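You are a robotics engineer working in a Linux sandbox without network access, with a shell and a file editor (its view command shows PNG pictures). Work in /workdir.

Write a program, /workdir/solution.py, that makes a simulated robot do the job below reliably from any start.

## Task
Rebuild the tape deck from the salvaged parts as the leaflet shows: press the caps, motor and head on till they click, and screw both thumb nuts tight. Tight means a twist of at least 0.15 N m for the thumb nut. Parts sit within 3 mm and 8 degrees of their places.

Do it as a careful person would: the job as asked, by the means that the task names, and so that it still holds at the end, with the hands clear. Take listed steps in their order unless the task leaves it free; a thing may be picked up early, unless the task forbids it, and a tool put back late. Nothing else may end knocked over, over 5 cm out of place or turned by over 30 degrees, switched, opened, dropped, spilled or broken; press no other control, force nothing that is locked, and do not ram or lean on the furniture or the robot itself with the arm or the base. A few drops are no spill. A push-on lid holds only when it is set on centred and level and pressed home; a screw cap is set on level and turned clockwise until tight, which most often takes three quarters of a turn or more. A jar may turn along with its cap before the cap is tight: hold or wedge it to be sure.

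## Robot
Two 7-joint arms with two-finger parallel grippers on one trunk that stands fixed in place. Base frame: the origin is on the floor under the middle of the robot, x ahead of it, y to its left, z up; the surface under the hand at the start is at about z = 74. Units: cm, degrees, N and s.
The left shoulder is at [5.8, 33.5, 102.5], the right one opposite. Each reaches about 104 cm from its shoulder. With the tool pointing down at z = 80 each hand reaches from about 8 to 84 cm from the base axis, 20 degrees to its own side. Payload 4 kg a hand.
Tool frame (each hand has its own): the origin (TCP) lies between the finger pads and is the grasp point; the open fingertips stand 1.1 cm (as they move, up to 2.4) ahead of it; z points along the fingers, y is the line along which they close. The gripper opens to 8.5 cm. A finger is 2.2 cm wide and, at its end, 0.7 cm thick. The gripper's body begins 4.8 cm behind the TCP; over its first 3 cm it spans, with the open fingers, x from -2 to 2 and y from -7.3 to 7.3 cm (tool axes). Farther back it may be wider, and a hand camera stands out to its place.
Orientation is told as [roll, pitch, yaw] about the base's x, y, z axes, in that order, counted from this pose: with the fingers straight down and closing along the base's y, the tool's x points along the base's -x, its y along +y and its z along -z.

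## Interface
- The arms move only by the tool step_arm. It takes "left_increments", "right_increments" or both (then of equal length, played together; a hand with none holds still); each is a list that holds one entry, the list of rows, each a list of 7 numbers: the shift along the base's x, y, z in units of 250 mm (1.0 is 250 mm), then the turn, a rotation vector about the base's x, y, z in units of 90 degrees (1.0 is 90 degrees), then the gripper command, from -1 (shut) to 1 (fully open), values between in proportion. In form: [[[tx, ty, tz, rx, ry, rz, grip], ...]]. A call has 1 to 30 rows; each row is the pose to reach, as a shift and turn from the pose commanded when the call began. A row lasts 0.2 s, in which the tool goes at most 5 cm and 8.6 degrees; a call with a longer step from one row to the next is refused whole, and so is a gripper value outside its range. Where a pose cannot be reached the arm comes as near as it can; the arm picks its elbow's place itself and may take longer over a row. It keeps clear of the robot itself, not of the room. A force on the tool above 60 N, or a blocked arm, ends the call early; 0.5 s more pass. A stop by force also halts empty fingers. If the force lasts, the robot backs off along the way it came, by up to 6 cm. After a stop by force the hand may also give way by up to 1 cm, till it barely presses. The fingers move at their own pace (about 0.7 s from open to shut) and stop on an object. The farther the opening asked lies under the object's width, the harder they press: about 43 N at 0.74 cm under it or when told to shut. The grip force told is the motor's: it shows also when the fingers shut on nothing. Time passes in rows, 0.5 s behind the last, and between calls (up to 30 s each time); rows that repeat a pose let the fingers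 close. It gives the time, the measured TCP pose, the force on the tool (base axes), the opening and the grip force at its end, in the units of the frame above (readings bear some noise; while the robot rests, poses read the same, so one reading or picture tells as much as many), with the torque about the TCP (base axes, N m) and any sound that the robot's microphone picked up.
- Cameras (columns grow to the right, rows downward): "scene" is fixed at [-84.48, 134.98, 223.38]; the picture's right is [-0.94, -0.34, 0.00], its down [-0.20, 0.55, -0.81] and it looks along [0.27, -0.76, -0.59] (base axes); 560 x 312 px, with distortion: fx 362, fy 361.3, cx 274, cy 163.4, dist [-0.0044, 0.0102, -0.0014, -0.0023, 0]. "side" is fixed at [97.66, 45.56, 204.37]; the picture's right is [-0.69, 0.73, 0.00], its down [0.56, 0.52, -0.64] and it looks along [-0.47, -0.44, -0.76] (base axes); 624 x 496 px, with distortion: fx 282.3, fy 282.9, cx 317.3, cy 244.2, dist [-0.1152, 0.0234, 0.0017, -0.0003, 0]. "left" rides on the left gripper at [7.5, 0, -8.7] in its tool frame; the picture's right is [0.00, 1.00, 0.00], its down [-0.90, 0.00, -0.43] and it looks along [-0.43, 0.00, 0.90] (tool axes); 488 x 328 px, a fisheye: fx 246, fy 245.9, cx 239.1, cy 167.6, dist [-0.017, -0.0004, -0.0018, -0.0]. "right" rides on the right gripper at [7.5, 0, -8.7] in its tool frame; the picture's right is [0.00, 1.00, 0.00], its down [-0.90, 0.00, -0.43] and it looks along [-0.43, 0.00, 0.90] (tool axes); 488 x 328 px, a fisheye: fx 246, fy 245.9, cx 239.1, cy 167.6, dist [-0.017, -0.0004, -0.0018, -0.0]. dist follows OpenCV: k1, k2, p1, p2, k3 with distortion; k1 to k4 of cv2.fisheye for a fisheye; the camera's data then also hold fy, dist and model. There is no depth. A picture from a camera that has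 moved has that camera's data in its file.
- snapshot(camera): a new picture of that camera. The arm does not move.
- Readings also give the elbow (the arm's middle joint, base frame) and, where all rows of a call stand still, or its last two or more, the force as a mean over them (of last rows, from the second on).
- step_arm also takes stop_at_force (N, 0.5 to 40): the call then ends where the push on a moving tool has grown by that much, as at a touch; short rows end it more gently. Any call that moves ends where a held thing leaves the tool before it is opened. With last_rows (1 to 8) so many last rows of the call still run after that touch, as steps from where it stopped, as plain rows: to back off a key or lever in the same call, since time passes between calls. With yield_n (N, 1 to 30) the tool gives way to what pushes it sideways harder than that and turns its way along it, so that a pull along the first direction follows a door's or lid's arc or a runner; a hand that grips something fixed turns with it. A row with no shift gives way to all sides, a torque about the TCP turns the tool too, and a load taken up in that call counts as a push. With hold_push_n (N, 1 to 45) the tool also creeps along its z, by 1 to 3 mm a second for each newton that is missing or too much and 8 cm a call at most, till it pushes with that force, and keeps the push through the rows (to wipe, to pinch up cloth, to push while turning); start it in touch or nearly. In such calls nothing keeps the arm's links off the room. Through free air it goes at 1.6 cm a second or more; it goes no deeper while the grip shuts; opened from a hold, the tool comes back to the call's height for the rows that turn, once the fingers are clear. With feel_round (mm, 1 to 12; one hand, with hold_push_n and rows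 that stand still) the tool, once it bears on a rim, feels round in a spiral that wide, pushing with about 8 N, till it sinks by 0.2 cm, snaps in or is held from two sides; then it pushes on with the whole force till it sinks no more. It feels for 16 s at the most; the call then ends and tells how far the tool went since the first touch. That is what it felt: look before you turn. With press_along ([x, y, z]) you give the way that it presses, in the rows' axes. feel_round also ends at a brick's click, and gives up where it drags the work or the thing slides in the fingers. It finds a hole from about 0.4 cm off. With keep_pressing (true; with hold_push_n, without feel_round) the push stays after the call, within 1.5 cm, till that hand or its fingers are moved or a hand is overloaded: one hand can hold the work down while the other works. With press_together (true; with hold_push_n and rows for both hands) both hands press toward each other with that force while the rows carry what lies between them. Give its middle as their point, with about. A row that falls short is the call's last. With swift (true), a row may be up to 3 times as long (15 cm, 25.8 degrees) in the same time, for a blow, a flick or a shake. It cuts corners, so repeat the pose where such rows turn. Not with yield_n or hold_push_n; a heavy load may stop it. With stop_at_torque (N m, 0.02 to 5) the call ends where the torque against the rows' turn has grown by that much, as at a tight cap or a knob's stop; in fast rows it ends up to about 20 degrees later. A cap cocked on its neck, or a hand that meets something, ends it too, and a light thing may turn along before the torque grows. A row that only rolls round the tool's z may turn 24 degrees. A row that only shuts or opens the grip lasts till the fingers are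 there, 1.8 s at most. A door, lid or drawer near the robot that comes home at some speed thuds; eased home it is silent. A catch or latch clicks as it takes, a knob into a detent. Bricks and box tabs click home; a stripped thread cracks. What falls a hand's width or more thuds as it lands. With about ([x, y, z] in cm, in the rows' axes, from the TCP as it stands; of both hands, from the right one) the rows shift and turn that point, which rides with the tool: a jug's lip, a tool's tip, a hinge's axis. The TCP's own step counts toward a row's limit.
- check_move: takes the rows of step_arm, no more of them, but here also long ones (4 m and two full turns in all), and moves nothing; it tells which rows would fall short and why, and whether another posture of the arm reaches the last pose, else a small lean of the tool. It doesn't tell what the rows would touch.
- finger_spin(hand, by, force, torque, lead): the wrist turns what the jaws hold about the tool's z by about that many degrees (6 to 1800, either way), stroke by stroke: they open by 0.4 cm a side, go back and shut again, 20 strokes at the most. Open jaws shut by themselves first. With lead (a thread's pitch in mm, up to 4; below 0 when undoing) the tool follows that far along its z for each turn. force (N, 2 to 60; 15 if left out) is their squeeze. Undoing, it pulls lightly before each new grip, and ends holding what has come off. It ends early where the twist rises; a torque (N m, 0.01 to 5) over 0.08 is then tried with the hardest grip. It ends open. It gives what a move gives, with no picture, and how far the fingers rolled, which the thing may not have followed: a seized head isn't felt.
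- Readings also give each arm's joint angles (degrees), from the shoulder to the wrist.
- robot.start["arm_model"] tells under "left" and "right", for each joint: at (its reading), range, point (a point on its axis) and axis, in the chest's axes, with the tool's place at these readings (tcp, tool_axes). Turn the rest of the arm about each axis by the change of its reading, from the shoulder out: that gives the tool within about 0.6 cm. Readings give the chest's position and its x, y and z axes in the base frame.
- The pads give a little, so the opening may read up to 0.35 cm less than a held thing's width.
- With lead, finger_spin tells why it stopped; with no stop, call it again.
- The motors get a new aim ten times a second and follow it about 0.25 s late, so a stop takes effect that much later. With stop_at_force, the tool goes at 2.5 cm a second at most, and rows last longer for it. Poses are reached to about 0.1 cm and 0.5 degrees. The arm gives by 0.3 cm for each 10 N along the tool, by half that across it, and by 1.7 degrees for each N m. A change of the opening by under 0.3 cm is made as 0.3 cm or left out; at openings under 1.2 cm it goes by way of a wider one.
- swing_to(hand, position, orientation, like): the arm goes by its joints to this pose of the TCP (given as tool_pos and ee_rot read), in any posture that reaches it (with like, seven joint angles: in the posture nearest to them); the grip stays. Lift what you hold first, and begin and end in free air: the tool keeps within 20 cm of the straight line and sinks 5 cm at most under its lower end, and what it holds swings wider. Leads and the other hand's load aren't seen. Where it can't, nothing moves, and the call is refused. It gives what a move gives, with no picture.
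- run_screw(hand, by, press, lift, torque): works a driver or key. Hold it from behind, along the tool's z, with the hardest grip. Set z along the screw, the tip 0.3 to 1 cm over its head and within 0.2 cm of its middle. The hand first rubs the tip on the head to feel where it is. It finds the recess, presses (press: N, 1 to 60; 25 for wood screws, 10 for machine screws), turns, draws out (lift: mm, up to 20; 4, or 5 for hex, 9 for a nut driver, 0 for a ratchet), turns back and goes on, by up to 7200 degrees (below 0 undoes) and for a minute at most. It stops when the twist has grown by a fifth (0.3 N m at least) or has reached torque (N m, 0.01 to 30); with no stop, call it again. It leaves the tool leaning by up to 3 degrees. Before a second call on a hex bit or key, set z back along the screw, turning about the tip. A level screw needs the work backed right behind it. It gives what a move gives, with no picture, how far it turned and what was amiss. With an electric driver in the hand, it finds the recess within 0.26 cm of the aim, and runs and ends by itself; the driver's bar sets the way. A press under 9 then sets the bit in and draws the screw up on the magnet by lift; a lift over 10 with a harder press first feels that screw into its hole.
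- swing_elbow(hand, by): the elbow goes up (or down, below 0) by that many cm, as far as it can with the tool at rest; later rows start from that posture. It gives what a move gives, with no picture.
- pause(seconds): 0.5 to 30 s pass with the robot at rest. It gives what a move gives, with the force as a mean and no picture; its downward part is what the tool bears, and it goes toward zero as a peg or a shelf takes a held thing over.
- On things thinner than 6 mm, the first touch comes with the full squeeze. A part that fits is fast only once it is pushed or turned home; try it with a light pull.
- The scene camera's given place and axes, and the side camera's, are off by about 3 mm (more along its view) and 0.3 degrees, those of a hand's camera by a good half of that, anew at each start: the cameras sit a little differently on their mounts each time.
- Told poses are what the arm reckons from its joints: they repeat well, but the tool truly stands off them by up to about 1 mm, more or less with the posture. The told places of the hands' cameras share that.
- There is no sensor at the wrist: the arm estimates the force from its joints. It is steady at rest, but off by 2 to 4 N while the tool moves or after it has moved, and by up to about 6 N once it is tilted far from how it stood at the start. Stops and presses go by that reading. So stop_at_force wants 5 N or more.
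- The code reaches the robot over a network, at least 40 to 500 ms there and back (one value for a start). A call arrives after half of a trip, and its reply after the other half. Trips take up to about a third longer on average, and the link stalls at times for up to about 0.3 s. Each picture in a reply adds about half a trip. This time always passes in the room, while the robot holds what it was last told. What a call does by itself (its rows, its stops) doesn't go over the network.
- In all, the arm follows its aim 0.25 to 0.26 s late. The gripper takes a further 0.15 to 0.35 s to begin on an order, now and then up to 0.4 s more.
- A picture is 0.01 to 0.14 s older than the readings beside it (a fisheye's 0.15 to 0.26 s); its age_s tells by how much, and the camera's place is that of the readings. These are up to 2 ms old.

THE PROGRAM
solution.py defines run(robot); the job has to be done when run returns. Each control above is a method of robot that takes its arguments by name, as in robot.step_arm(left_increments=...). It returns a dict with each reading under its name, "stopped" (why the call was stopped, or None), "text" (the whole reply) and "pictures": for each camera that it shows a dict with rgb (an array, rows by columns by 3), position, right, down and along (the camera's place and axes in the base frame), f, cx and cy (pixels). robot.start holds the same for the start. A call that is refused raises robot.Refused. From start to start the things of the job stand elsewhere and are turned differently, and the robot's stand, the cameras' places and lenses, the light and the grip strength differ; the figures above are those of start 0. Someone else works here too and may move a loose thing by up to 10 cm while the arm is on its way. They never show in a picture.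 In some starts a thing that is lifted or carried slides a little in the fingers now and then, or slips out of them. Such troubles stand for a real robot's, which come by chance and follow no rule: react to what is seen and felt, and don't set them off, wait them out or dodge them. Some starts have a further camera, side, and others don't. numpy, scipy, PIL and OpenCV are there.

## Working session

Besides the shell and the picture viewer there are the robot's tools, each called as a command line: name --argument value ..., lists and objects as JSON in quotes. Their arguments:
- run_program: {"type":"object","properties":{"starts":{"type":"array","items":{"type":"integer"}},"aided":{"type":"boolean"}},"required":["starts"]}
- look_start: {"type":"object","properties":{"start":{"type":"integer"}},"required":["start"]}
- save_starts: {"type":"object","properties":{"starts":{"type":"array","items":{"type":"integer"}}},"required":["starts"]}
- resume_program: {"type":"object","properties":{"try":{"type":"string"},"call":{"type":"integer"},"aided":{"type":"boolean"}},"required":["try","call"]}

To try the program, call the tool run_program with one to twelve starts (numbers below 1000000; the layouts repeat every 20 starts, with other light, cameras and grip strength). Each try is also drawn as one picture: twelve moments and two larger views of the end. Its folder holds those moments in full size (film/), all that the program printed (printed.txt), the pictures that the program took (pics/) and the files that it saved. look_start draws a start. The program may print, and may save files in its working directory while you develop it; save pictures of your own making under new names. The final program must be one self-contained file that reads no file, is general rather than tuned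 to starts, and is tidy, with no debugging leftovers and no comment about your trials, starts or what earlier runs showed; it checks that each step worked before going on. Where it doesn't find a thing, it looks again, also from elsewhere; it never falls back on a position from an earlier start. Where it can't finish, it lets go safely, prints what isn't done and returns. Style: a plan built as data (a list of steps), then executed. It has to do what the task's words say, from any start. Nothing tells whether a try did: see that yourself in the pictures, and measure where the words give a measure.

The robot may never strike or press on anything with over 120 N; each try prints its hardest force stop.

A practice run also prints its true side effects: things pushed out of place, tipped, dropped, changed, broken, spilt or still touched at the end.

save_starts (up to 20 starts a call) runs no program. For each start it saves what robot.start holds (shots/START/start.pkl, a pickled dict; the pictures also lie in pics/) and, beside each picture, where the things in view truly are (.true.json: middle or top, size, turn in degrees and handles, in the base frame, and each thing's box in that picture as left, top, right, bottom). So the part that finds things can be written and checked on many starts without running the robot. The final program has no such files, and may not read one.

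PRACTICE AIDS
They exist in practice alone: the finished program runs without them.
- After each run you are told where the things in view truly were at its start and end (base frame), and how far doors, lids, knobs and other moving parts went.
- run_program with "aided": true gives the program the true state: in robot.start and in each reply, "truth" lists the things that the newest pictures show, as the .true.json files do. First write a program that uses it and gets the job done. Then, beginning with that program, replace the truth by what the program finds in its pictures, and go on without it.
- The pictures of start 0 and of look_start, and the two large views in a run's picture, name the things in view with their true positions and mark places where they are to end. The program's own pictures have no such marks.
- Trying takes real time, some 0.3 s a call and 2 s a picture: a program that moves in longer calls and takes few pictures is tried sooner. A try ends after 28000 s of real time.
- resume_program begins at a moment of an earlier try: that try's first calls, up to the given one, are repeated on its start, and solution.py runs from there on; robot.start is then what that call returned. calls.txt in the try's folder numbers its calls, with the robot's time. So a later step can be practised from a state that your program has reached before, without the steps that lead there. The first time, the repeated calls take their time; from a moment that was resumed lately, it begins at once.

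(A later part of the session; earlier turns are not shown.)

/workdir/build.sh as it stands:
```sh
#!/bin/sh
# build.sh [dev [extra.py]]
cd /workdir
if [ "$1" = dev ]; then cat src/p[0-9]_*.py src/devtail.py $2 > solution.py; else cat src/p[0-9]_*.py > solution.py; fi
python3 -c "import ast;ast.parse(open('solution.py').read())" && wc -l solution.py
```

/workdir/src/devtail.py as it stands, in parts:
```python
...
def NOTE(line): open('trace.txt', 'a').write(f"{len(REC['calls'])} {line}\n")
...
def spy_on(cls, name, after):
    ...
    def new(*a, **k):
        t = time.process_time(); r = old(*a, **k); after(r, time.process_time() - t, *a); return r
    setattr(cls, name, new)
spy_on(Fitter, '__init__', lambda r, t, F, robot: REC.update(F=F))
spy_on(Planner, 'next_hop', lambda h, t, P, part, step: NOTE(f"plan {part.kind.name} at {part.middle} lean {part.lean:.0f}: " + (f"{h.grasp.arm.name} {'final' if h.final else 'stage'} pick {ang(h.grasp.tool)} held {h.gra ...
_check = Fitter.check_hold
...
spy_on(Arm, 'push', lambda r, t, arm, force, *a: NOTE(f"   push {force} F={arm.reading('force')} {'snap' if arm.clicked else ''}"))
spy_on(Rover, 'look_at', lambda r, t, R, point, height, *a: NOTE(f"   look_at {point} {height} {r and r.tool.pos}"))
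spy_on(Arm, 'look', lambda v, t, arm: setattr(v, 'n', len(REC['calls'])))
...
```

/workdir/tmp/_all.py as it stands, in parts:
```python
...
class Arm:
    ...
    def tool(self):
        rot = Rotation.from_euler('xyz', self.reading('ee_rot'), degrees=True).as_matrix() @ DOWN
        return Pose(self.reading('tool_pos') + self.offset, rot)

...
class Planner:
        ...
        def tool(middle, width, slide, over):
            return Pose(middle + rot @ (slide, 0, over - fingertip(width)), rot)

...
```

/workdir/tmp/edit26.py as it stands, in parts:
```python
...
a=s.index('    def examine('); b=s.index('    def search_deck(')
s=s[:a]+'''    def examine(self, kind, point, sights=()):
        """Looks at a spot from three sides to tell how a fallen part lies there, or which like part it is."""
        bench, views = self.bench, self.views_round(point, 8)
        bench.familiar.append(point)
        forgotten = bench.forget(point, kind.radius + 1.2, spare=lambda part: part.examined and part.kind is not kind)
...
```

```bash
cd /workdir; cat src/p5_bench.py; cat src/p6_plan.py
```

```text
# ---------------------------------------------------------------- what is where

class Bench:
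    """The bench's map, the chassis with what has been fitted, and the loose parts."""
    TALL = 27.          # nothing is taken to stand higher above the bench
    RANGE = 67.         # parts are sought this far round the chassis
    RAKE = .4           # the leaflet, behind the chassis, leans back by at least this much

    def __init__(self):
        self.level = 74.
        self.map = BenchMap()
        self.deck = None
        self.fixed = []                     # solids of the chassis and its fitted parts
        self.cradle = []
        self.parts = []
        self.wanted = [step.kind for step in PLAN]
        self.fallen = set()                 # names of the kinds that may lie any way up
        self.lost = {}                      # where a part of each kind was last missed
        self.familiar = []                  # where things lay before the last setback

    @property
    def low(self):
        """The height at which a hand clears the chassis and all parts, a fallen brace included."""
        return 14. if BRACE in self.wanted and self.has_fallen(BRACE) else 10.2

    def of_kind(self, kind):
        return [part for part in self.parts if part.kind is kind]

    def has_fallen(self, kind):
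        return kind.name in self.fallen

    def well_seen(self, kind):
        """The parts of a kind that are placed well enough to go for."""
        return [part for part in self.of_kind(kind)
                if (part.examined if self.has_fallen(kind) else part.seen_from < 75)]

    def suspects(self, kind):
        """What may be a fallen part of a kind: things that look like one, then what is new near its fall."""
        new = [part for part in self.parts if kind.name in self.lost and apart(part.middle, self.lost[kind.name]) < 25
               and all(apart(part.middle, place) > 1.5 for place in self.familiar)]
        new = sorted((part for part in new if BRACE not in (kind, part.kind)), key=lambda part: -part.kind.radius)
        return [part for part in self.of_kind(kind) + new if not part.examined]

    def miss(self, part):
        self.lost[part.kind.name] = part.middle

    def unsettle(self):
        """After a setback, nothing that had fallen is taken to lie as it did."""
        for part in self.parts:
            part.examined = False
            if part.astray:
                self.miss(part)
        self.parts = [part for part in self.parts if not part.astray]
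        self.familiar = [part.middle for part in self.parts]

    def forget(self, point, radius, sought):
        """Takes what lies near a point off the list and gives it; other kinds stay if they were examined."""
        near = [part for part in self.parts if part.kind is not BRACE and apart(part.middle, point) < radius
                and (part.kind is sought or not part.examined)]
        self.parts = [part for part in self.parts if part not in near]
        return near

    def solids(self, but=None):
        loose = [solid for part in self.parts if part is not but for solid in part.solids]
        return [solid for solid in self.fixed + self.cradle + loose if solid.side != 'hole']

    def gaps(self, tools, shape, solids):
        """For each tool pose, how far a shape that rides on it keeps from everything, up to 1 cm."""
        points = np.array([tool(shape) for tool in tools])
        height = points[..., 2] - self.level
        room = self.map.at(self.map.room, points)
        if self.deck and room.min() < 2:
            raked = self.map.at(self.map.room, points - self.RAKE * height[..., None] * self.deck.rot[:, 0])
            room = np.maximum(room, raked * (np.abs(self.deck.inverse()(points)[..., 1]) < 33))
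        gaps = np.minimum(np.minimum(height, np.maximum(room, height - self.TALL) - 1), 1.)
        low = height < self.low
        if low.any():
            points, nearest = points[low], gaps[low]
            least, most = points.min(0), points.max(0)
            for solid in solids:
                reach = np.abs(solid.pose.rot) @ solid.half + 1
                if (solid.pose.pos + reach > least).all() and (solid.pose.pos - reach < most).all():
                    near = points[:, 2] < solid.pose.pos[2] + reach[2]
                    nearest[near] = np.minimum(nearest[near], solid.distance(points[near]))
            gaps[low] = nearest
        return gaps.min(-1)

    def lifted(self, tool, shape):
        """The pose, raised till the shape is above all low things."""
        return tool.shifted(UP * max(self.level + self.low - tool(shape)[:, 2].min(), 0))

    def free_spots(self, part):
        """Places on the bare bench, each with the room that the part would have there."""
        spots = (lattice(30, 50, 2.5) + (*self.deck.pos[:2], self.level)).reshape(-1, 3)
        room = np.min([solid.distance(spots + .7 * UP) for solid in self.solids(but=part)]
                      + [self.map.at(self.map.inland, spots) - 2], axis=0)
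        room -= np.hypot(*part.kind.solids[0].half[:2]) if part.kind is BRACE else part.kind.radius
        return spots[room > 2], room[room > 2]

    def open_ground(self, view):
        """The pixels of a view that look down on the bench, past the chassis and all tall things."""
        every = np.s_[:, :]
        usable = view.clear & (view.rays()[..., 2] < -.45) & ~grow(view.outline(self.fixed), 2)
        for height in np.arange(4, min(self.TALL, view.eye[2] - self.level), 4):
            usable &= self.map.at(self.map.room, view.on_level(every, self.level + height)) > 0
        ground = view.on_level(every, self.level)
        return (usable & (self.map.at(self.map.inland, ground) > .3)
                & (np.linalg.norm(ground - self.deck.pos, axis=-1) < self.RANGE))

    def discount(self, view, earlier, kind):
        """Counts as bare what is in order in a view of the chassis; gives the pixels that could tell a part."""
        fits, known = material_fits(view.tone), self.solids()
        sought = kind_fit(fits, kind)
        covered, expected = np.zeros_like(view.clear), np.zeros_like(sought)
        for name in materials(known):
            mask = grow(view.outline([solid for solid in known if name in (solid.side, solid.end)]), 2)
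            covered, expected = covered | mask, np.maximum(expected, fits[name] * mask)
        view.bare = view.bare | np.where(covered, expected > sought + .2, view.same_as(earlier, self.deck.pos[2]))
        return view.clear & (view.bare | ~covered | (sought > 3 * expected + .1))

    def locate(self, sought, kinds, point, views, deck_sights):
        """Lists and gives the part of one of some kinds that best explains close views of a spot, if any."""
        solids, levels = self.solids(), [self.level] + [self.deck.pos[2]] * bool(deck_sights)
        close = [(view, view.clear & ~grow(view.outline(solids), 2)
                  & (self.map.at(self.map.inland, view.on_level(np.s_[:, :], self.level)) > 0)) for view in views]
        if close and not deck_sights:
            point = likeliest(close, sought, np.concatenate(
                [lattice(2.4, 2.4, .3) + (*point[:2], self.level + z) for z in np.arange(.6, 3, .4)]))
        _, part = max((Locator([*deck_sights, *close], kind, point, solids).best(levels, self.has_fallen(kind))
                       for kind in kinds), key=lambda pair: pair[0])
        if part is None or self.map.at(self.map.room, part.middle) == 0:
            return None
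        self.forget(part.middle, part.kind.radius + .5, part.kind)
        self.parts.append(part)
        return part

    def observe(self, view, afresh=None):
        """Brings the list of loose parts up to date with a view."""
        usable, trusted = self.open_ground(view), []
        for part in list(self.parts):
            mask = view.outline(part.solids)
            shown = (mask & usable).sum() / max(mask.sum(), 1)
            distance = np.linalg.norm(part.middle - view.eye) / max(shown, .1) ** 2
            if shown > .4 and view.bare[mask & usable].mean() > .7:
                self.parts.remove(part)
                self.miss(part)
            elif part.examined or part is not afresh and distance > min(.8 * part.seen_from, 50):
                trusted.append(part)
        if BRACE in self.wanted and not any(part.kind is BRACE for part in trusted):
            self.find_brace(view, usable)
        known = [solid for part in trusted + self.of_kind(BRACE) if part in self.parts for solid in part.solids]
        self.explain_blobs(view, usable & ~grow(view.outline(known + self.cradle), 3))

    def find_brace(self, view, usable):
        """Looks for the brace on its cradle and, if it shows elsewhere, on the bench."""
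        brace = find_brace(view, usable, self.level + CRADLE_HEIGHT)
        if brace and (not self.cradle or apart(brace.middle, self.cradle[-1].pose.pos) < 2):
            self.cradle = placed(CRADLE, brace.pose)
        elif brace and any(brace.solids[0].distance(rest.pose.pos + UP) > 1 for rest in self.cradle):
            brace = find_brace(view, usable, self.level)
        if brace:
            self.parts = [part for part in self.parts if part.kind is not BRACE
                          and brace.solids[0].distance(part.middle) > 1.5] + [brace]

    def explain_blobs(self, view, usable):
        kinds = [kind for kind in KINDS if kind in self.wanted and kind is not BRACE]
        stuff = shrink(grow(usable & ~view.bare, 1), 1)
        for _ in range(30):
            depth = cv2.distanceTransform((stuff & usable).astype(np.uint8), cv2.DIST_L2, 3)
            pixel = peak(blur(depth, 1))
            centre = view.on_level(pixel, self.level + 1)
            radius = depth[pixel] * np.linalg.norm(centre - view.eye) / view.camera.focal[0]
            if depth[pixel] < 2.5:
                break
            stuff &= cv2.circle(np.ones_like(depth), (int(pixel[1]), int(pixel[0])), int(1.5 * depth[pixel]), 0, -1) > 0
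            if radius < .4:
                continue
            part = identify(view, usable, centre, self.level, kinds, self.fallen)
            if part:
                usable = usable & ~grow(view.outline(part.solids), 3)
            else:
                thing = Kind('thing', (disc(radius, 0, 2.4),), (), 2.4)
                part = Part(thing, Pose(np.array([*centre[:2], self.level])))
            same = [old for old in self.parts if old.kind is not BRACE
                    and apart(old.middle, part.middle) < .8 * (old.kind.radius + part.kind.radius)]
            if part.kind.grips or not any(old.kind.grips for old in same):
                self.parts = [old for old in self.parts if old not in same] + [part]


# ---------------------------------------------------------------- planning a move of a part

class Grasp(NamedTuple):
    arm: Arm
    tool: Pose
    tilt: float
    held: Pose              # the part in the tool frame
    width: float
    opening: float

    @property
    def stand_off(self):
        """From where the hand looks at the part before it goes in."""
        return backed(self.tool, 6)

    @property
    def upright(self):
        """The hand's tilt at which the part would stand upright."""
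        return np.degrees(np.arctan2(self.held.rot[0, 2], -self.held.rot[2, 2]))


class Hop(NamedTuple):
    """A part's way from where it lies to its seat or, if not final, to a better place on the bench."""
    grasp: Grasp
    route: list
    put: Pose
    final: bool


RELEASE = .9            # how much wider than a part the jaws open to let go of it


def cheapest_first(options, surcharge):
    """Yields (cost, option) by rising cost; the surcharge, None to refuse, is worked out on demand."""
    heap = [(cost, number, False, option) for number, (cost, option) in enumerate(options)]
    heapify(heap)
    while heap:
        cost, number, priced, option = heappop(heap)
        if priced:
            yield cost, option
        elif (extra := surcharge(option)) is not None:
            heappush(heap, (cost + extra, number, True, option))


def strain(arm, tool):
    """The cost of an arm's posture at a pose; None if out of reach or near the trunk or the other arm."""
    wrist = backed(tool, arm.chain.hand).pos
    keeps_off = min(arm.side * tool.pos[1], arm.side * wrist[1]) > -25 and wrist[0] > 16
    angles = arm.chain.posture(tool) if keeps_off else None
    if angles is None:
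        return None
    ease = min(arm.chain.slack(angles), 2 * (abs(angles[5]) - 17))
    return max(0, 30 - ease) / 30 + max(0, 10 - arm.side * tool.pos[1]) / 60


def load_skin(kind, held):
    return held(np.concatenate([solid.skin(.6) for solid in kind.solids]))


class Planner:
    TILTS = (-35, 68)       # the hand's tilts between which it clears the bench

    def __init__(self, arms, bench):
        self.arms, self.bench = arms, bench
        self.failed = []                    # grasps that led to a setback
        self.margin = 0.                    # by which the hand is to clear things

    def mistrust(self, arm, part, rot):
        return 1.5 * sum(grasp.arm is arm and angle(grasp.tool.rot, rot) < 40
                         and apart(grasp.tool(grasp.held.pos), part.pose.pos) < 2 for grasp in self.failed)

    def arrival(self, grasp):
        """Where the hand ends its swing before it comes down to a grasp."""
        return self.bench.lifted(grasp.stand_off, hand_skin(0, WIDE)).shifted(UP / 2)

    def tightness(self, tool, openings, solids):
        """The cost of the hand's nearness to things on its way in to a pose, or None if it would touch."""
        shape = hand_skin(*openings)
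        if self.bench.gaps([tool], shape, solids)[0] < self.margin:
            return None
        pins = tool.inverse()([solid.pose(UP * solid.half[2]) for solid in solids if solid.half[0] < .7])
        if any(solid.distance(pins).min() < .6 for solid in finger_solids(openings[1])[4:] + BODY + [WRIST]):
            return None
        gap = self.bench.gaps([backed(tool, by) for by in (.6, 2.5, 5)], shape, solids).min()
        return 2 * max(0, .7 - gap) if gap > self.margin + .09 else None

    @staticmethod
    def holds(part, rot):
        """Yields (cost, width, tool pose) for the ways in which the pads can cover enough of a part."""
        def tool(middle, width, slide, over):
            return Pose(middle + rot @ (slide, 0, over - fingertip(width)), rot)

        axis, slides = part.pose.rot[:, 2] @ rot, (0, -.35, .35, -.7, .7)
        if abs(axis[1]) > .9:                       # end to end
            for over, slide in product((.8, .55, .3), slides):
                yield 1.5 + 1.5 * abs(slide) - over, part.kind.length, tool(part.middle, part.kind.length, slide, over)
            return
        for width, low, high in part.grips if abs(axis[1]) < .3 else ():
            stretch = np.linspace(low - high, high - low, 21)[:, None] / 2 * axis
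            stands = part.kind is BRACE or axis[2] < -.99 and not part.astray
            deepest = (high - low) / 2 - .25 if stands else 1.
            shifts = product([0], range(-10, 11, 2)) if isinstance(part, StrayBrace) else product(slides, [0])
            for over, (slide, along) in product(deepest - .25 * np.arange(6), shifts):
                covered = (high - low) * np.mean((np.abs(stretch[:, 0] - slide) < 1) & (stretch[:, 2] < over - .1))
                if covered > .42:
                    yield (1.5 * abs(slide) + max(0, 1.5 - covered) + (deepest - over + abs(along)) / 5, width,
                           tool(part.pose([along, 0, (low + high) / 2]), width, slide, over))

    def grasps(self, part, arms, tilts, yaw_step):
        """Yields (cost, grasp), the best for each attitude of each hand."""
        others, heading, best = self.bench.solids(but=part), bearing(part.pose.rot[:, 1]) - 90, {}

        def tightness(grasp):
            flanges = [solid for solid in part.solids
                       if solid.half[1] > grasp.width / 2 + .1 and grasp.width != part.kind.length]
            return self.tightness(grasp.tool, (grasp.width, grasp.opening), others + flanges)

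        def surcharge(way):
            arm, yaw, tilt = way
            options = [(cost + (1.5 - spare) / 2, Grasp(arm, tool, tilt, tool.inverse() @ part.pose, width, width + spare))
                       for cost, width, tool in self.holds(part, attitude(yaw, tilt)) for spare in (1.5, .9)]
            if options and strain(arm, options[0][1].tool) is not None:
                for cost, grasp in islice(cheapest_first(options, tightness), 1):
                    best[way], strains = grasp, (strain(arm, grasp.tool), strain(arm, self.arrival(grasp)))
                    return None if None in strains else cost + strains[0]
            return None

        ways = [(abs(tilt) / 45 + arm.effort(attitude(yaw, tilt)) + self.mistrust(arm, part, attitude(yaw, tilt)),
                 (arm, yaw, tilt)) for arm, yaw, tilt in product(arms, heading + np.arange(0, 360, yaw_step), tilts)]
        return ((cost, best[way]) for cost, way in cheapest_first(ways, surcharge))

    def puts(self, part, grasp, options):
        """Yields (cost, tool pose) for those of the options where the hand can let go."""
        others, openings = self.bench.solids(but=part), (grasp.width, grasp.width + RELEASE)

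        def surcharge(tool):
            cost = strain(grasp.arm, tool)
            if cost is None or strain(grasp.arm, self.bench.lifted(backed(tool, 4), hand_skin(*openings))) is None:
                return None
            tightness = self.tightness(tool, openings, others)
            return None if tightness is None else cost + tightness

        return cheapest_first([(cost + angle(grasp.tool.rot, tool.rot) / 250, tool) for cost, tool in options],
                              surcharge)

    def route(self, part, grasp, put, hover):
        """The lowest clear way up, across and down to a pose that hovers over the put, or None."""
        shape, above = np.r_[hand_skin(grasp.width), load_skin(part.kind, grasp.held)], put.shifted(UP * hover)
        others, chain = self.bench.solids(but=part), grasp.arm.chain
        needed = min(.9, *self.bench.gaps([end.shifted(12 * UP) for end in (grasp.tool, above)], shape, others)) - .05
        for height in max(grasp.tool.pos[2] + 2, above.pos[2]) + np.array([0, 1.5, 3, 5, 7, 10]):
            start, end = (tool.shifted(UP * (height - tool.pos[2])) for tool in (grasp.tool, above))
            if self.bench.gaps([start] + line(start, end, 1.), shape, others).min() > needed:
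                stops = [self.arrival(grasp), grasp.stand_off, grasp.tool, start, end, put, backed(put, 4)]
                path = [pose for a, b in zip(stops, stops[1:]) for pose in line(a, b)]
                return [start, end] if chain.trace(chain.posture(stops[0]), path) else None
        return None

    def best_hop(self, part, grasps, options, step=None, useful=lambda pose: True):
        """The cheapest way to carry a part to one of the options: to a step's seat, or else to the bench."""
        best, lowest = None, np.inf
        hover = step.entry + .6 if step else 1.
        for cost, grasp in islice(grasps, 40):
            if cost > lowest - .5:
                break
            for more, put in islice(self.puts(part, grasp, options(grasp)), 20):
                if cost + more > lowest:
                    break
                route = self.route(part, grasp, put, hover)
                if route and useful(put @ grasp.held):
                    best, lowest = Hop(grasp, route, put, step is not None), cost + more
            if best and not step:
                break
        return best

    def seat_poses(self, step):
        return [self.bench.deck @ Pose(np.array(step.seat, float), turn(UP, spin))
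                for spin in range(90, 450, step.kind.symmetry)]

    def seaters(self, step):
        """The arms that reach a step's seat."""
        over = self.seat_poses(step)[0].pos + UP * (step.entry + 5)
        return [arm for arm in self.arms if strain(arm, Pose(over, attitude(arm.side * 90))) is not None]

    def places(self, part, step, room_wanted):
        """Free spots on the bench, well apart, as (cost, spot); those near the part and its seat are cheap."""
        seat, seaters, places = self.seat_poses(step)[0].pos, self.seaters(step), []
        for spot, room in zip(*self.bench.free_spots(part)):
            reaching = [arm for arm in self.arms if arm.side * spot[1] > -18
                        and 33 < np.linalg.norm(arm.chain.wrist(Pose(spot + 6 * UP, DOWN))) < 68]
            if reaching and self.bench.map.at(self.bench.map.room, spot) > 9:
                handy = any(arm in seaters for arm in reaching)
                places.append((apart(spot, part.middle) / 30 + apart(spot, seat) / 60
                               + max(0, room_wanted - room) / 4 + 2 * (not handy), spot))
        chosen = []
        for cost, spot in sorted(places, key=lambda place: place[0]):
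            if len(chosen) < 30 and all(apart(spot, other) > 4.5 for _, other in chosen):
                chosen.append((cost, spot))
        return chosen

    @staticmethod
    def put_downs(part, grasp, tilt, places, yaw_step):
        """(cost, tool pose) for each way to set a held part down at these places with this tilt."""
        load, middle, found = load_skin(part.kind, grasp.held), grasp.held(UP * part.kind.length / 2), []
        for yaw in bearing(grasp.tool.rot[:, 1]) - 90 + np.arange(0, 360, yaw_step):
            rot = attitude(yaw, tilt)
            lowest = min((load @ rot[2]).min(), (hand_skin(grasp.width) @ rot[2]).min() - .2)
            drop = (load @ rot[2]).min() - lowest
            offset = -rot @ middle * (1, 1, 0) - lowest * UP
            found += [(cost + 3 * drop, Pose(spot + offset, rot)) for cost, spot in places if drop < 1]
        return found

    def final_hop(self, part, step):
        def options(grasp):
            return [(0, seat @ grasp.held.inverse()) for seat in self.seat_poses(step)]

        return self.best_hop(part, self.grasps(part, self.seaters(step), [0], part.kind.symmetry), options, step)

    def righting_hop(self, part, step):
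        """A move that stands a part up, or turns it half way if it is upside down."""
        places = self.places(part, step, 5)

        def options(grasp):
            tilt = np.clip(grasp.upright, *self.TILTS)
            lean = abs(grasp.upright - tilt)
            if lean > max(8, part.lean - 85):
                return []
            return [(cost + lean / 15, put) for cost, put in self.put_downs(part, grasp, tilt, places, 20)]

        grasps = self.grasps(part, self.arms, (-30, 60, -25, 65, -35, 55), 180 if part.lean < 179 else part.kind.symmetry)
        return self.best_hop(part, grasps, options)

    def advance(self, part, step):
        return self.final_hop(part, step) if part.lean < 1 else self.righting_hop(part, step)

    def shifting_hop(self, part, step):
        """A move that takes a part, as it lies, to a place from where it can go on."""
        places, lying, here = self.places(part, step, 5 if part.lean < 1 else 10), part.lean % 180 > 1, part.pose

        def useful(pose):
            part.pose = pose
            onward = self.advance(part, step)
            part.pose = here
            return onward is not None

        def options(grasp):
            return self.put_downs(part, grasp, grasp.tilt, places, 60 if lying else 30)

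        grasps = self.grasps(part, self.arms, (0, 15, 30, 45, -15, -30), 90 if lying else part.kind.symmetry)
        return self.best_hop(part, grasps, options, useful=useful)

    def rescue_hop(self, part, step):
        """A move that takes a part off what it has fallen on, and stands it up if that is easy."""
        places = self.places(part, step, 8)

        def options(grasp):
            tilt = np.clip(grasp.upright, *self.TILTS)
            return self.put_downs(part, grasp, tilt if abs(tilt - grasp.upright) < 12 else grasp.tilt, places, 30)

        grasps = self.grasps(part, self.arms, (0, 15, -15, 30, -30, 45), max(15, part.kind.symmetry))
        return self.best_hop(part, grasps, options)

    def next_hop(self, part, step):
        for self.margin in (.16, 0.):
            for way in (self.rescue_hop,) if part.astray else (self.advance, self.shifting_hop):
                if hop := way(part, step):
                    return hop
        return None

    def drag(self, part):
        """(arm, tool pose, shift) to draw a part into the open with the fingertips on its top, or None."""
        bench, others = self.bench, self.bench.solids(but=part)
        skin = np.concatenate([solid.skin(.6) for solid in part.solids])
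        top = skin[skin[:, 2] > skin[:, 2].max() - .1].mean(0)

        def crowding(shift):
            path = skin + np.linspace(shift / 8, shift, 8)[:, None]
            gaps = np.min([solid.distance(path) for solid in others] + [bench.map.at(bench.map.inland, path)], -1)
            return np.exp(-1.5 * gaps).sum()

        shifts = sorted((3.2 * turn(UP, heading)[:, 0] for heading in range(0, 360, 15)), key=crowding)
        for shift, tilt, yaw, arm in product(shifts[:6], (0, 20), (0, 180, 90, 270), self.arms):
            rot = attitude(bearing(shift) + yaw, tilt)
            tool = backed(Pose(top - shift / 6, rot), fingertip(0))
            if all(strain(arm, pose) is not None and self.tightness(pose, (0, 0), others) is not None
                   for pose in [tool, bench.lifted(tool, hand_skin(0))] + line(tool, tool.shifted(shift), .8)):
                return arm, tool, shift
        return None
```

```bash
cd /workdir; python3 - <<'E'
s=open('src/devtail.py').read()
s=s.replace("lambda r, t, R, point, height, *a: NOTE(f\"   look_at {point} {height} {r and r.tool.pos}\")","lambda r, t, R, point, *a: NOTE(f\"   look_at {point} {a[:1]} {r and r.tool.pos}\")")
s=s.replace("t = time.process_time(); r = old(*a, **k); after(r, time.process_time() - t, *a); return r","""t = time.process_time(); r = old(*a, **k)
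        try: after(r, time.process_time() - t, *a)
        except Exception as e: NOTE(f'LOGGER {name} {e!r}')
        return r""")
open('src/devtail.py','w').write(s)
E
grep -n "look_at\|LOGGER" src/devtail.py; ./build.sh dev src/x_drop2.py; python3 -c "import solution"
```

```text
29:        except Exception as e: NOTE(f'LOGGER {name} {e!r}')
43:spy_on(Rover, 'look_at', lambda r, t, R, point, *a: NOTE(f"   look_at {point} {a[:1]} {r and r.tool.pos}"))
2324 solution.py
```

```bash
cd /workdir; cat src/p3_find.py
```

```text
# ---------------------------------------------------------------- finding the parts

class Overlay:
    """Lays models over the part of a view round some points, among the known solids there."""

    def __init__(self, view, points, around):
        window = view.window(points, 6)
        self.picture, self.clear, self.eye = view.rgb[window], view.clear[window][..., None], view.eye
        self.empty = self.clear.sum() < 30
        if not self.empty:
            self.rays = cv2.resize(view.rays(window), None, fx=3, fy=3)
            self.backdrop = cast(self.eye, self.rays, around)

    def shares(self, solids, labels=None):
        """The faces that show, and how much of each pixel each of them covers."""
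        faces = cast(self.eye, self.rays, solids, self.backdrop).faces
        labels = np.unique(faces) if labels is None else labels
        masks = [cv2.resize((faces == label).astype(np.float32), self.picture.shape[1::-1],
                            interpolation=cv2.INTER_AREA) for label in labels]
        return labels, np.array([blur(mask, .8) for mask in masks])[..., None]

    def paint(self, solids):
        """Gives each face the smooth colours of the picture there: (faces, colours, what is left over)."""
        labels, share = self.shares(solids)
        colours = np.array([blur(self.picture * weight, 2.5) / (blur(weight, 2.5)[..., None] + 1e-12)
                            for weight in share ** 4 * self.clear + 1e-5 * share])
        return labels, colours, self.picture - (share * colours).sum(0)

    def misfit(self, solids):
        """How much of the picture's edges a model leaves unexplained."""
        if self.empty:
            return 0.
        return (np.log(60 + (self.paint(solids)[2] ** 2).sum(-1, keepdims=True)) * self.clear).sum()

    def pull(self, solids_at, amounts):
        """How the picture's edges pull at a model that depends on some amounts: the normal equations."""
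        if self.empty:
            return np.zeros((len(amounts), len(amounts) + 1))
        labels, colours, error = self.paint(solids_at(amounts))
        slopes = [((self.shares(solids_at(amounts + step), labels)[1]
                    - self.shares(solids_at(amounts - step), labels)[1]) * colours).sum(0) / 2
                  for step in np.eye(len(amounts))]
        weight = self.clear / (20 + blur((error ** 2).sum(-1), 2))[..., None]
        return np.tensordot(slopes * weight, slopes + [error], ([1, 2, 3],) * 2)


def refine(views, kind, pose, freedoms, around=()):
    """Moves a part's model along the given freedoms till its edges lie on those of the pictures.

    A freedom is a (shift, turn) pair: a small step, with the turn about the part's middle.
    """
    def moved(amounts):
        shift, spin = np.tensordot(amounts, np.array(freedoms), 1)
        middle, rot = pose(UP * kind.length / 2), turn(spin, 1)
        return Pose(middle + shift + rot @ (pose.pos - middle), rot @ pose.rot)

    def solids_at(amounts):
        return placed(kind.solids, moved(amounts))

    around = [solid for solid in around if solid.distance(pose.pos) < kind.radius + 5]
    amounts = np.zeros(len(freedoms))
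    for _ in range(9):
        corners = np.concatenate([solid.corners() for solid in solids_at(amounts)])
        pull = sum(Overlay(view, corners, around).pull(solids_at, amounts) for view in views)
        step = np.linalg.solve(pull[:, :-1] + .05 * np.eye(len(freedoms)), pull[:, -1])
        amounts += np.clip(1.3 * step, -3, 3)
        if np.abs(step).max() < .08:
            break
    return moved(amounts)


def sliding(kind, pose):
    """The freedoms of a part that rests on a level surface."""
    still = np.zeros(3)
    freedoms = [(.04 * X, still), (.04 * Y, still)]
    if not kind.solids[0].round or abs(pose.rot[2, 2]) < .99:
        freedoms.append((still, UP * 2.5 / max(kind.solids[0].half[0], kind.length / 2)))
    return freedoms


# Each material's tone against the bench: mean and spread of (brightness, red, blue).
MATERIALS = {
    'black': ((-.78, .09, .08), (.40, .09, .09)), 'hole': ((-.80, .17, .00), (.45, .16, .28)),
    'white': ((.28, .15, .04), (.35, .05, .05)), 'cream': ((.30, .18, -.04), (.30, .05, .05)),
    'steel': ((.10, .15, .04), (.60, .07, .07)), 'brass': ((.10, .31, -.46), (.50, .10, .17)),
    'yellow': ((.15, .27, -.88), (.45, .09, .28)), 'red': ((-.80, 1.0, .03), (.40, .45, .12)),
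    'green': ((-.26, -.48, -.33), (.35, .22, .16)), 'blue': ((-.42, -.10, .47), (.30, .17, .22)),
}


def material_fits(tone):
    """For each material, how well it fits each pixel, from 0 to 1."""
    return {name: np.exp(-(((tone - mean) / spread) ** 2).sum(-1) / 2) for name, (mean, spread) in MATERIALS.items()}


def materials(solids):
    return {material for solid in solids for material in (solid.side, solid.end)} - {''}


def kind_fit(fits, kind):
    """How well each pixel fits any of a kind's materials."""
    return np.max([fits[name] for name in materials(kind.solids) - {'hole'}], axis=0)


@dataclass(eq=False)
class Part:
    kind: Kind
    pose: Pose
    seen_from: float = 99.          # distance of the look that placed it
    astray: bool = False            # it has fallen on to other things and lies anyhow
    examined: bool = False          # it has been looked at from several sides

    @property
    def middle(self):
        return self.pose(UP * self.kind.length / 2)

    @property
    def lean(self):
        """Degrees by which its axis is off the upright."""
        return np.degrees(np.arccos(np.clip(self.pose.rot[2, 2], -1, 1)))

    @property
    def solids(self):
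        return placed(self.kind.solids, self.pose)

    @property
    def grips(self):
        """Its usual grips and, unless it stands as it should, its flange."""
        radius, low, high = *profile(self.kind)[0], profile(self.kind)[1, 1]
        needs_flange = (self.astray or self.lean > 1) and 2 * radius > self.kind.grips[0][0] + .5
        return self.kind.grips + ((2 * radius, low, high),) * bool(needs_flange)


@dataclass(eq=False)
class StrayBrace(Part):
    """A brace that has fallen on to other things or on to its edge, taken for the unrolled box round it."""
    roll: float = 0.

    @property
    def grips(self):
        _, width, height = 2 * np.abs(turn(X, self.roll)) @ BRACE.solids[0].half
        return ((width, (BRACE.length - height) / 2, (BRACE.length + height) / 2),)

    @property
    def solids(self):
        return [block(2 * BRACE.solids[0].half[0], *self.grips[0], 'steel').at(self.pose)]


def profile(kind):
    """The corners (radius, height) of a part's section."""
    return np.array([(solid.half[1], solid.pose.pos[2] + end * solid.half[2])
                     for solid in kind.solids if solid.side != 'hole' for end in (-1, 1)])


def resting(kind, spot, z, heading=0., lean=0.):
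    """The pose of a part whose middle is over the spot, leaning toward the heading, on a level at z."""
    rot = turn(UP, heading) @ turn(Y, lean)
    sine, cosine = np.sin(np.radians(lean)), np.cos(np.radians(lean))
    origin = np.array([*spot[:2], 0.]) - rot[:, 2] * kind.length / 2
    origin[2] = z - (profile(kind) @ (-sine, cosine)).min()
    return Pose(origin, rot)


def leans(kind, fallen):
    """The angles off the upright at which a part may rest on a level."""
    if not fallen:
        return [0., 90.] if kind.lies else [0.]
    radius, top = profile(kind)[-1]
    shoulder = profile(kind)[profile(kind)[:, 0] > kind.radius - .1][:, 1].max()
    found = [0., 90.] if shoulder > 1 else [0.]
    if top - shoulder > .7:                         # on its rim and its hub
        found.append(90 + np.degrees(np.arctan2(kind.radius - radius, top - shoulder)))
    return found + ([] if kind in (PINCH, GUIDE, LOWER_DRUM, MOTOR) else [180.])


class Evidence:
    """How well each material fits the pixels of a view round a spot."""

    def __init__(self, view, usable, centre, reach):
        self.view = view
        box = block(2 * reach, 2 * reach, -1.5, 2.5).at(Pose(centre))
        self.window = view.window(box.corners(), 2)
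        self.scale = view.camera.focal[0] / np.linalg.norm(centre - view.eye)
        self.slack = int(1.5 * self.scale) + 2
        self.rays, self.usable = view.rays(self.window), usable[self.window]
        self.bare = view.bare[self.window]
        self.fits = material_fits(view.tone[self.window])

    def layers(self, part, around=()):
        """The part's picture as (mask, score of each pixel) for each face."""
        solids, eye = part.solids, self.view.eye
        faces = cast(eye, self.rays, solids, cast(eye, self.rays, around)).faces
        for label in np.unique(faces[faces > 0]):
            solid, axis = solids[(label - 1) // 3], (label - 1) % 3
            material = solid.end if axis == 2 else solid.side
            faces_up = abs(solid.pose.rot[2, axis]) > .7 if axis == 2 or not solid.round else False
            mirrors_bench = material in ('steel', 'brass') and not faces_up
            fit = self.fits[material]
            score = np.where(self.bare, -.15 if mirrors_bench else .85 * fit - 1, .15 + fit)
            yield faces == label, score * self.usable

    def best_shift(self, part):
        """Slides the part over the picture; gives (score in square cm, the part at its best place)."""
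        layers = list(self.layers(part))
        if not layers:
            return 0., part
        rows, columns = np.nonzero(np.any([mask for mask, _ in layers], axis=0))
        top, bottom, left, right, pad = rows.min(), rows.max() + 1, columns.min(), columns.max() + 1, self.slack
        total = sum(cv2.matchTemplate(np.pad(score, pad)[top:bottom + 2 * pad, left:right + 2 * pad].astype(np.float32),
                                      mask[top:bottom, left:right].astype(np.float32), cv2.TM_CCORR)
                    for mask, score in layers)
        row, column = peak(total)
        u, v = self.view.pixels(part.middle)
        size = np.array(self.view.rgb.shape[:2]) - 1
        pixels = np.clip(np.round([(v, u), (v + row - pad, u + column - pad)]), 0, size).astype(int)
        before, after = self.view.on_level(tuple(pixels.T), part.middle[2])
        return total[row, column] / self.scale ** 2, Part(part.kind, part.pose.shifted(after - before))

    def judge(self, part):
        """The share of the part that is in view, its mean score and how bare its surroundings are."""
        layers = list(self.layers(part))
        if not layers:
            return 0., 0., 0.
        mask = np.any([mask for mask, _ in layers], axis=0)
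        ring = grow(mask, 6) & ~grow(mask, 3) & self.usable
        shown = max((mask & self.usable).sum(), 1)
        return (shown / mask.sum(), sum(score[mask].sum() for mask, score in layers) / shown,
                self.bare[ring].mean() if ring.any() else 0.)


def headings(kind, lean):
    """The ways that a part with this lean may face."""
    return range(0, 360, 20) if lean % 180 else (0, 30, 60) if kind is HEAD else (0,)


def identify(view, usable, centre, level, kinds, fallen):
    """The part that explains a blob best, or None."""
    evidence = Evidence(view, usable, centre, 4.6)
    guesses = [Part(kind, resting(kind, centre, level, heading, lean))
               for kind in kinds for lean in leans(kind, kind.name in fallen) for heading in headings(kind, lean)]
    ranked = sorted(map(evidence.best_shift, guesses), key=lambda pair: -pair[0])
    ranked = [evidence.best_shift(part) for _, part in ranked[:4]]
    part = max(ranked, key=lambda pair: pair[0])[1]
    shown, fit, alone = evidence.judge(part)
    part.seen_from = np.linalg.norm(part.middle - view.eye) / max(shown, .1) ** 2
    return part if shown > .55 and fit > .3 and alone > .5 else None


def likeliest(sights, kind, places, possible=True):
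    """The possible place at which several (view, usable pixels) best show the colours of a kind."""
    votes = np.where(possible, 0., -np.inf)
    for view, usable in sights:
        likely = np.where(view.bare, -.2, kind_fit(material_fits(view.tone), kind))
        votes = votes + view.sample(blur(likely * usable, 7 * kind.radius), places)
    return places[peak(votes)]


class Locator:
    """Works out from several (view, usable pixels) how a part lies that may have fallen any way up."""

    def __init__(self, sights, kind, centre, around):
        self.kind, self.centre = kind, centre
        self.around = [solid for solid in around if solid.distance(centre) < kind.radius + 4]
        sights = [(view, usable) for view, usable in sights if view.sees(centre)[0]]
        self.evidence = [Evidence(view, usable, centre, kind.radius + 2.5) for view, usable in sights]
        self.views = [view for view, _ in sights[-4:]]
        box = block(*[2 * kind.radius + 3] * 2, -kind.radius - 1, kind.radius + 1).at(Pose(centre))
        self.overlays = [Overlay(view, box.corners(), self.around) for view in self.views]
        self.unexplained = [overlay.misfit([]) for overlay in self.overlays]

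    def slid(self, part):
        """The part where the colours of all views put it; one that rests on a level stays on it."""
        scores, shifted = zip(*(evidence.best_shift(part) for evidence in self.evidence))
        middles, weights = np.array([each.middle for each in shifted]), np.maximum(scores, 1e-3)
        middle = np.average(middles, 0, weights)
        if part.astray:
            sights = middles - [evidence.view.eye for evidence in self.evidence]
            across = [weight * (np.eye(3) - np.outer(way, way) / (way @ way)) for way, weight in zip(sights, weights)]
            middle = np.linalg.solve(sum(across), sum(map(np.matmul, across, middles)))
        return Part(self.kind, part.pose.shifted(middle - part.middle), astray=part.astray)

    def colour_score(self, part):
        return sum(score[mask].sum() / evidence.scale ** 2
                   for evidence in self.evidence for mask, score in evidence.layers(part, self.around))

    def edge_score(self, part):
        gains = [before - overlay.misfit(part.solids) for overlay, before in zip(self.overlays, self.unexplained)]
        return sum(gain * np.linalg.norm(self.centre - view.eye) / view.camera.focal[0]
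                   for gain, view in zip(gains, self.views))

    def score(self, part, level):
        """How well a pose explains colours and edges; less if it floats, cuts into things or rests on no level."""
        skin = part.pose(np.concatenate([solid.skin(.3) for solid in self.kind.solids]))
        gap = min([skin[:, 2].min() - level] + [solid.distance(skin).min() for solid in self.around])
        return (self.edge_score(part) + 3 * self.colour_score(part)) * np.exp(min(0, .2 - abs(gap)) - .1 * part.astray)

    def fitted(self, guesses, count):
        """The few guesses that suit the colours best, laid on to the edges."""
        for keep in (4 * count, count):
            guesses = sorted(map(self.slid, guesses), key=self.colour_score)[-keep:]
        return [self.refined(part) for part in guesses]

    def refined(self, part):
        freedoms = sliding(self.kind, part.pose)
        if part.astray:
            still, axes = np.zeros(3), part.pose.rot.T[:3 if self.kind is HEAD else 2]
            freedoms = [(.04 * axis, still) for axis in (X, Y, UP)] + [(still, 2 * axis) for axis in axes]
        part.pose = refine(self.views, self.kind, part.pose, freedoms, self.around)
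        return part

    def candidates(self, levels, fallen):
        """Ways in which the part may rest on one of the levels or, having fallen, on other things."""
        kind, centre, found = self.kind, self.centre, []
        for level, lean in product(levels, leans(kind, fallen)):
            found += self.fitted([Part(kind, resting(kind, centre, level, heading, lean))
                                  for heading in headings(kind, lean)], 2 if lean % 180 else 1)
            if lean == 90:
                turned = resting(kind, found[-1].middle, level, bearing(-found[-1].pose.rot[:, 2]), lean)
                found.append(self.refined(Part(kind, turned)))
        if fallen and any(solid.distance(centre) < kind.radius + 1 for solid in self.around):
            for band in ((0, 20), (40, 60), (80, 100), (120, 140), (160, 180)):
                rots = [turn(UP, heading) @ turn(Y, lean) for lean in band for heading in headings(kind, lean)]
                found += self.fitted([Part(kind, Pose(centre - rot[:, 2] * kind.length / 2, rot), astray=True)
                                      for rot in rots], 2)
        return found

    def best(self, levels, fallen):
        """(score, part) for the best candidate, or (0, None); the first level is the bench's."""
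        if len(self.views) < 2:
            return 0., None
        score, part = max(((self.score(part, levels[0]), part) for part in self.candidates(levels, fallen)),
                          key=lambda pair: pair[0])
        shown, fit, _ = np.transpose([evidence.judge(part) for evidence in self.evidence])
        size = self.kind.radius + self.kind.length / 2
        if shown @ fit <= .25 * shown.sum() or self.edge_score(part) < 4 * size * len(self.views):
            return 0., None
        raised = part.middle[2] > levels[0] + PLATE_HEIGHT + .3
        return score, Part(self.kind, part.pose, 15, part.astray or raised, examined=True)


def find_rectangle(score, step, half, rim, yaws):
    """Where a rectangle lies that scores 1 inside and -1 round about: (fit up to 1, cell, yaw)."""
    reach = np.hypot(*half) + rim
    cells, best = lattice(reach, reach, step), (-1., None, None)
    for yaw in yaws:
        out = (np.abs(cells @ turn(UP, yaw))[..., :2] - half).max(-1)
        inside, around = out < 0, (out > step) & (out < rim)
        shape = (inside / inside.sum() - around / around.sum()) / 2
        fits = cv2.filter2D(score.astype(np.float32), -1, shape.astype(np.float32), borderType=cv2.BORDER_CONSTANT)
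        if fits.max() > best[0]:
            best = (fits.max(), peak(fits), yaw)
    return best


def find_brace(view, usable, level):
    """The cross brace in one view, with its underside at this level, or None."""
    step = .3
    points = lattice(36, 36, step) + (*view.tool.pos[:2], level + BRACE.length)
    score = view.sample(np.where(view.bare, -1., 1.) * usable, points)
    fit, cell, yaw = find_rectangle(score, step, BRACE.solids[0].half[:2], 1.3, range(0, 180, 2))
    pose = Pose(points[cell] - BRACE.length * UP, turn(UP, yaw))
    return Part(BRACE, pose, np.linalg.norm(pose.pos - view.eye) / fit) if fit > .6 else None


class BraceLocator:
    """Works out from several views how the fallen brace lies: smooth steel between two straight edges."""
    STATIONS = np.linspace(-12.6, 12.6, 22)
    LEAPS = np.array([3, .6, 1, 50, 4, 3])         # along, across and up; roll, slope and heading

    def __init__(self, views, level, ground):
        self.views, self.level, self.ground = views, level, ground
        self.images = [np.dstack([view.colour, view.clear * (1 + material_fits(view.tone)['steel'])])
                       for view in views]

    def scores(self, guesses, reach):
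        """For rows of (middle, roll, slope, heading), how well the views agree, a little in- and outside."""
        rots = Rotation.from_euler('xyz', guesses[:, 3:], degrees=True).as_matrix()
        spines, total = guesses[:, None, :3] + self.STATIONS[:, None] * rots[:, None, :, 0], 0
        section = rots[..., 1:] * BRACE.solids[0].half[1:] * np.sign(rots[:, 2:, 1:] + 1e-9)
        flat = np.abs(rots[:, 2:, 2:]) > .6
        side, top = np.where(flat, section, section[..., ::-1]).transpose(2, 0, 1)[:, :, None]
        step = reach * side / np.linalg.norm(side, axis=-1, keepdims=True)
        points = spines[:, :, None] + np.stack([top - side - step, top - side + step,
                                                top + side + step, top + side - step], 2)
        for view, image in zip(self.views, self.images):
            seen = view.sample(image, points.reshape(len(guesses), -1, 3)).reshape(*points.shape[:3], 4)
            outside, inside = seen[:, :, ::2], seen[:, :, 1::2]
            edges = np.tanh(np.linalg.norm((outside - inside)[..., :3], axis=-1) / .25)
            rough = np.tanh(np.linalg.norm(np.gradient(inside[..., :3], axis=1), axis=-1) / .25)
            steel = np.clip(2 * inside[..., 3].min(-1) - 2, 0, 1)
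            total += ((steel * edges.mean(-1) - rough.mean(-1) / 2 - .1) * (seen[..., 3].min(-1) > .99)).mean(-1)
        thickness = section[:, 2].sum(-1)
        gaps = np.min([spines[..., 2] - self.level] + [solid.distance(spines) for solid in self.ground], axis=(0, 2))
        return total / len(self.views) - np.maximum(thickness - gaps - .1, 0) / 4

    def best(self, spot):
        """The brace near a spot, or None: scatters guesses and improves the best by leaps of all sizes."""
        chance, guesses = np.random.default_rng(0), np.zeros((0, 6))

        def fittest(more, reach, count):
            pool = np.r_[guesses, more]
            return pool[np.argsort(self.scores(pool, reach))[-count:]]

        for _ in range(40):
            ends = self.level + .4 + np.maximum(chance.uniform(-3, 8, (2, 10000)), 0)
            guesses = fittest(np.c_[chance.normal(spot[:2], 4, (10000, 2)), ends.mean(0), np.zeros(10000),
                                    (ends[0] - ends[1]) * 2.2, chance.uniform(0, 180, 10000)], .4, 400)
        for reach, count in zip(np.geomspace(.4, .12, 50), np.geomspace(400, 20, 50).astype(int)):
            parents = chance.choice(guesses, 4000)
            leaps = chance.normal(0, self.LEAPS, parents.shape) * 30 ** -chance.random(parents.shape)
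            leaps[:, :3] = Rotation.from_euler('xyz', parents[:, 3:] * (0, 1, 1), degrees=True).apply(leaps[:, :3])
            guesses = fittest(parents + leaps, reach, count)
        return self.part(guesses[-1]) if self.scores(guesses[-1:], .15)[0] > .22 else None

    def part(self, guess):
        middle, (roll, slope, heading) = guess[:3], guess[3:]
        for level in (self.level, self.level + CRADLE_HEIGHT):
            if abs(slope) < 1.5 and abs(wrap(2 * roll)) < 40 and abs(middle[2] - BRACE.length / 2 - level) < .3:
                return Part(BRACE, resting(BRACE, middle, level, heading), 15, examined=True)
        rot = turn(UP, heading) @ turn(Y, slope)
        return StrayBrace(BRACE, Pose(middle - rot[:, 2] * BRACE.length / 2, rot), 15, True, True, roll)


class BenchMap:
    """A map from above of where the bare bench has been seen, and of what stands tall on it."""
    STEP = .25
    CORNER = np.array([5., -95.])
    SHAPE = (480, 720)

    def __init__(self):
        cells = np.indices(self.SHAPE).transpose(1, 2, 0)
        self.points = np.dstack([cells * self.STEP + self.CORNER, np.zeros(self.SHAPE)])
        self.bare = np.zeros(self.SHAPE, bool)
        self.room = self.inland = np.full(self.SHAPE, 99.)

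    def at(self, layer, points):
        cells = np.round((np.asarray(points)[..., :2] - self.CORNER) / self.STEP).astype(int)
        cells = np.clip(cells, 0, np.array(self.SHAPE) - 1)
        return layer[cells[..., 0], cells[..., 1]]

    def spread(self, mask):
        """Distance of each cell from the mask."""
        return cv2.distanceTransform((~mask).astype(np.uint8), cv2.DIST_L2, 5) * self.STEP

    def add(self, view, level):
        self.bare |= view.sample(shrink(view.bare, 1), self.points + level * UP) > .9

    def settle(self, known=()):
        """Works out the bench's extent and the distance to tall things other than the known ones."""
        _, labels, stats, _ = cv2.connectedComponentsWithStats(grow(shrink(self.bare, 2), 2).astype(np.uint8))
        bare = labels == 1 + np.argmax(stats[1:, cv2.CC_STAT_AREA])
        surface = self.spread(self.spread(bare) > 4.5) > 4.4
        extent = np.zeros(self.SHAPE, np.uint8)
        cv2.fillConvexPoly(extent, cv2.convexHull(cv2.findNonZero(bare.astype(np.uint8))), 1)
        for solid in known:
            surface |= solid.distance(self.points + solid.pose.pos[2] * UP) < 2.5
        tall = (extent > 0) & ~surface
        tall = self.spread(self.spread(~tall) > 2) <= 2
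        for _ in range(10):                         # gives the corners back
            tall |= grow(tall, 1) & ~self.bare
        self.room = self.spread(tall)
        self.inland = self.spread(~surface | tall)


def find_deck(bench_map, views, level):
    """The chassis's pose: a gap in the bare bench of its board's size, with the plate's marks in it."""
    score = np.where(bench_map.bare, -1., 1.)[::2, ::2]
    for _ in range(3):
        _, cell, yaw = find_rectangle(score, 2 * bench_map.STEP, BOARD.half[:2], 3, range(0, 180, 4))
        guess = Pose(bench_map.points[::2, ::2][cell] + (level + PLATE_HEIGHT) * UP, turn(UP, yaw))
        likeness, deck = max((match_plate(view, guess) for view in views), key=lambda pair: pair[0])
        if likeness > .35:
            return deck
        score[BOARD.at(guess).distance(bench_map.points[::2, ::2] + (level + .5) * UP) < 0] = -1
    return None
```

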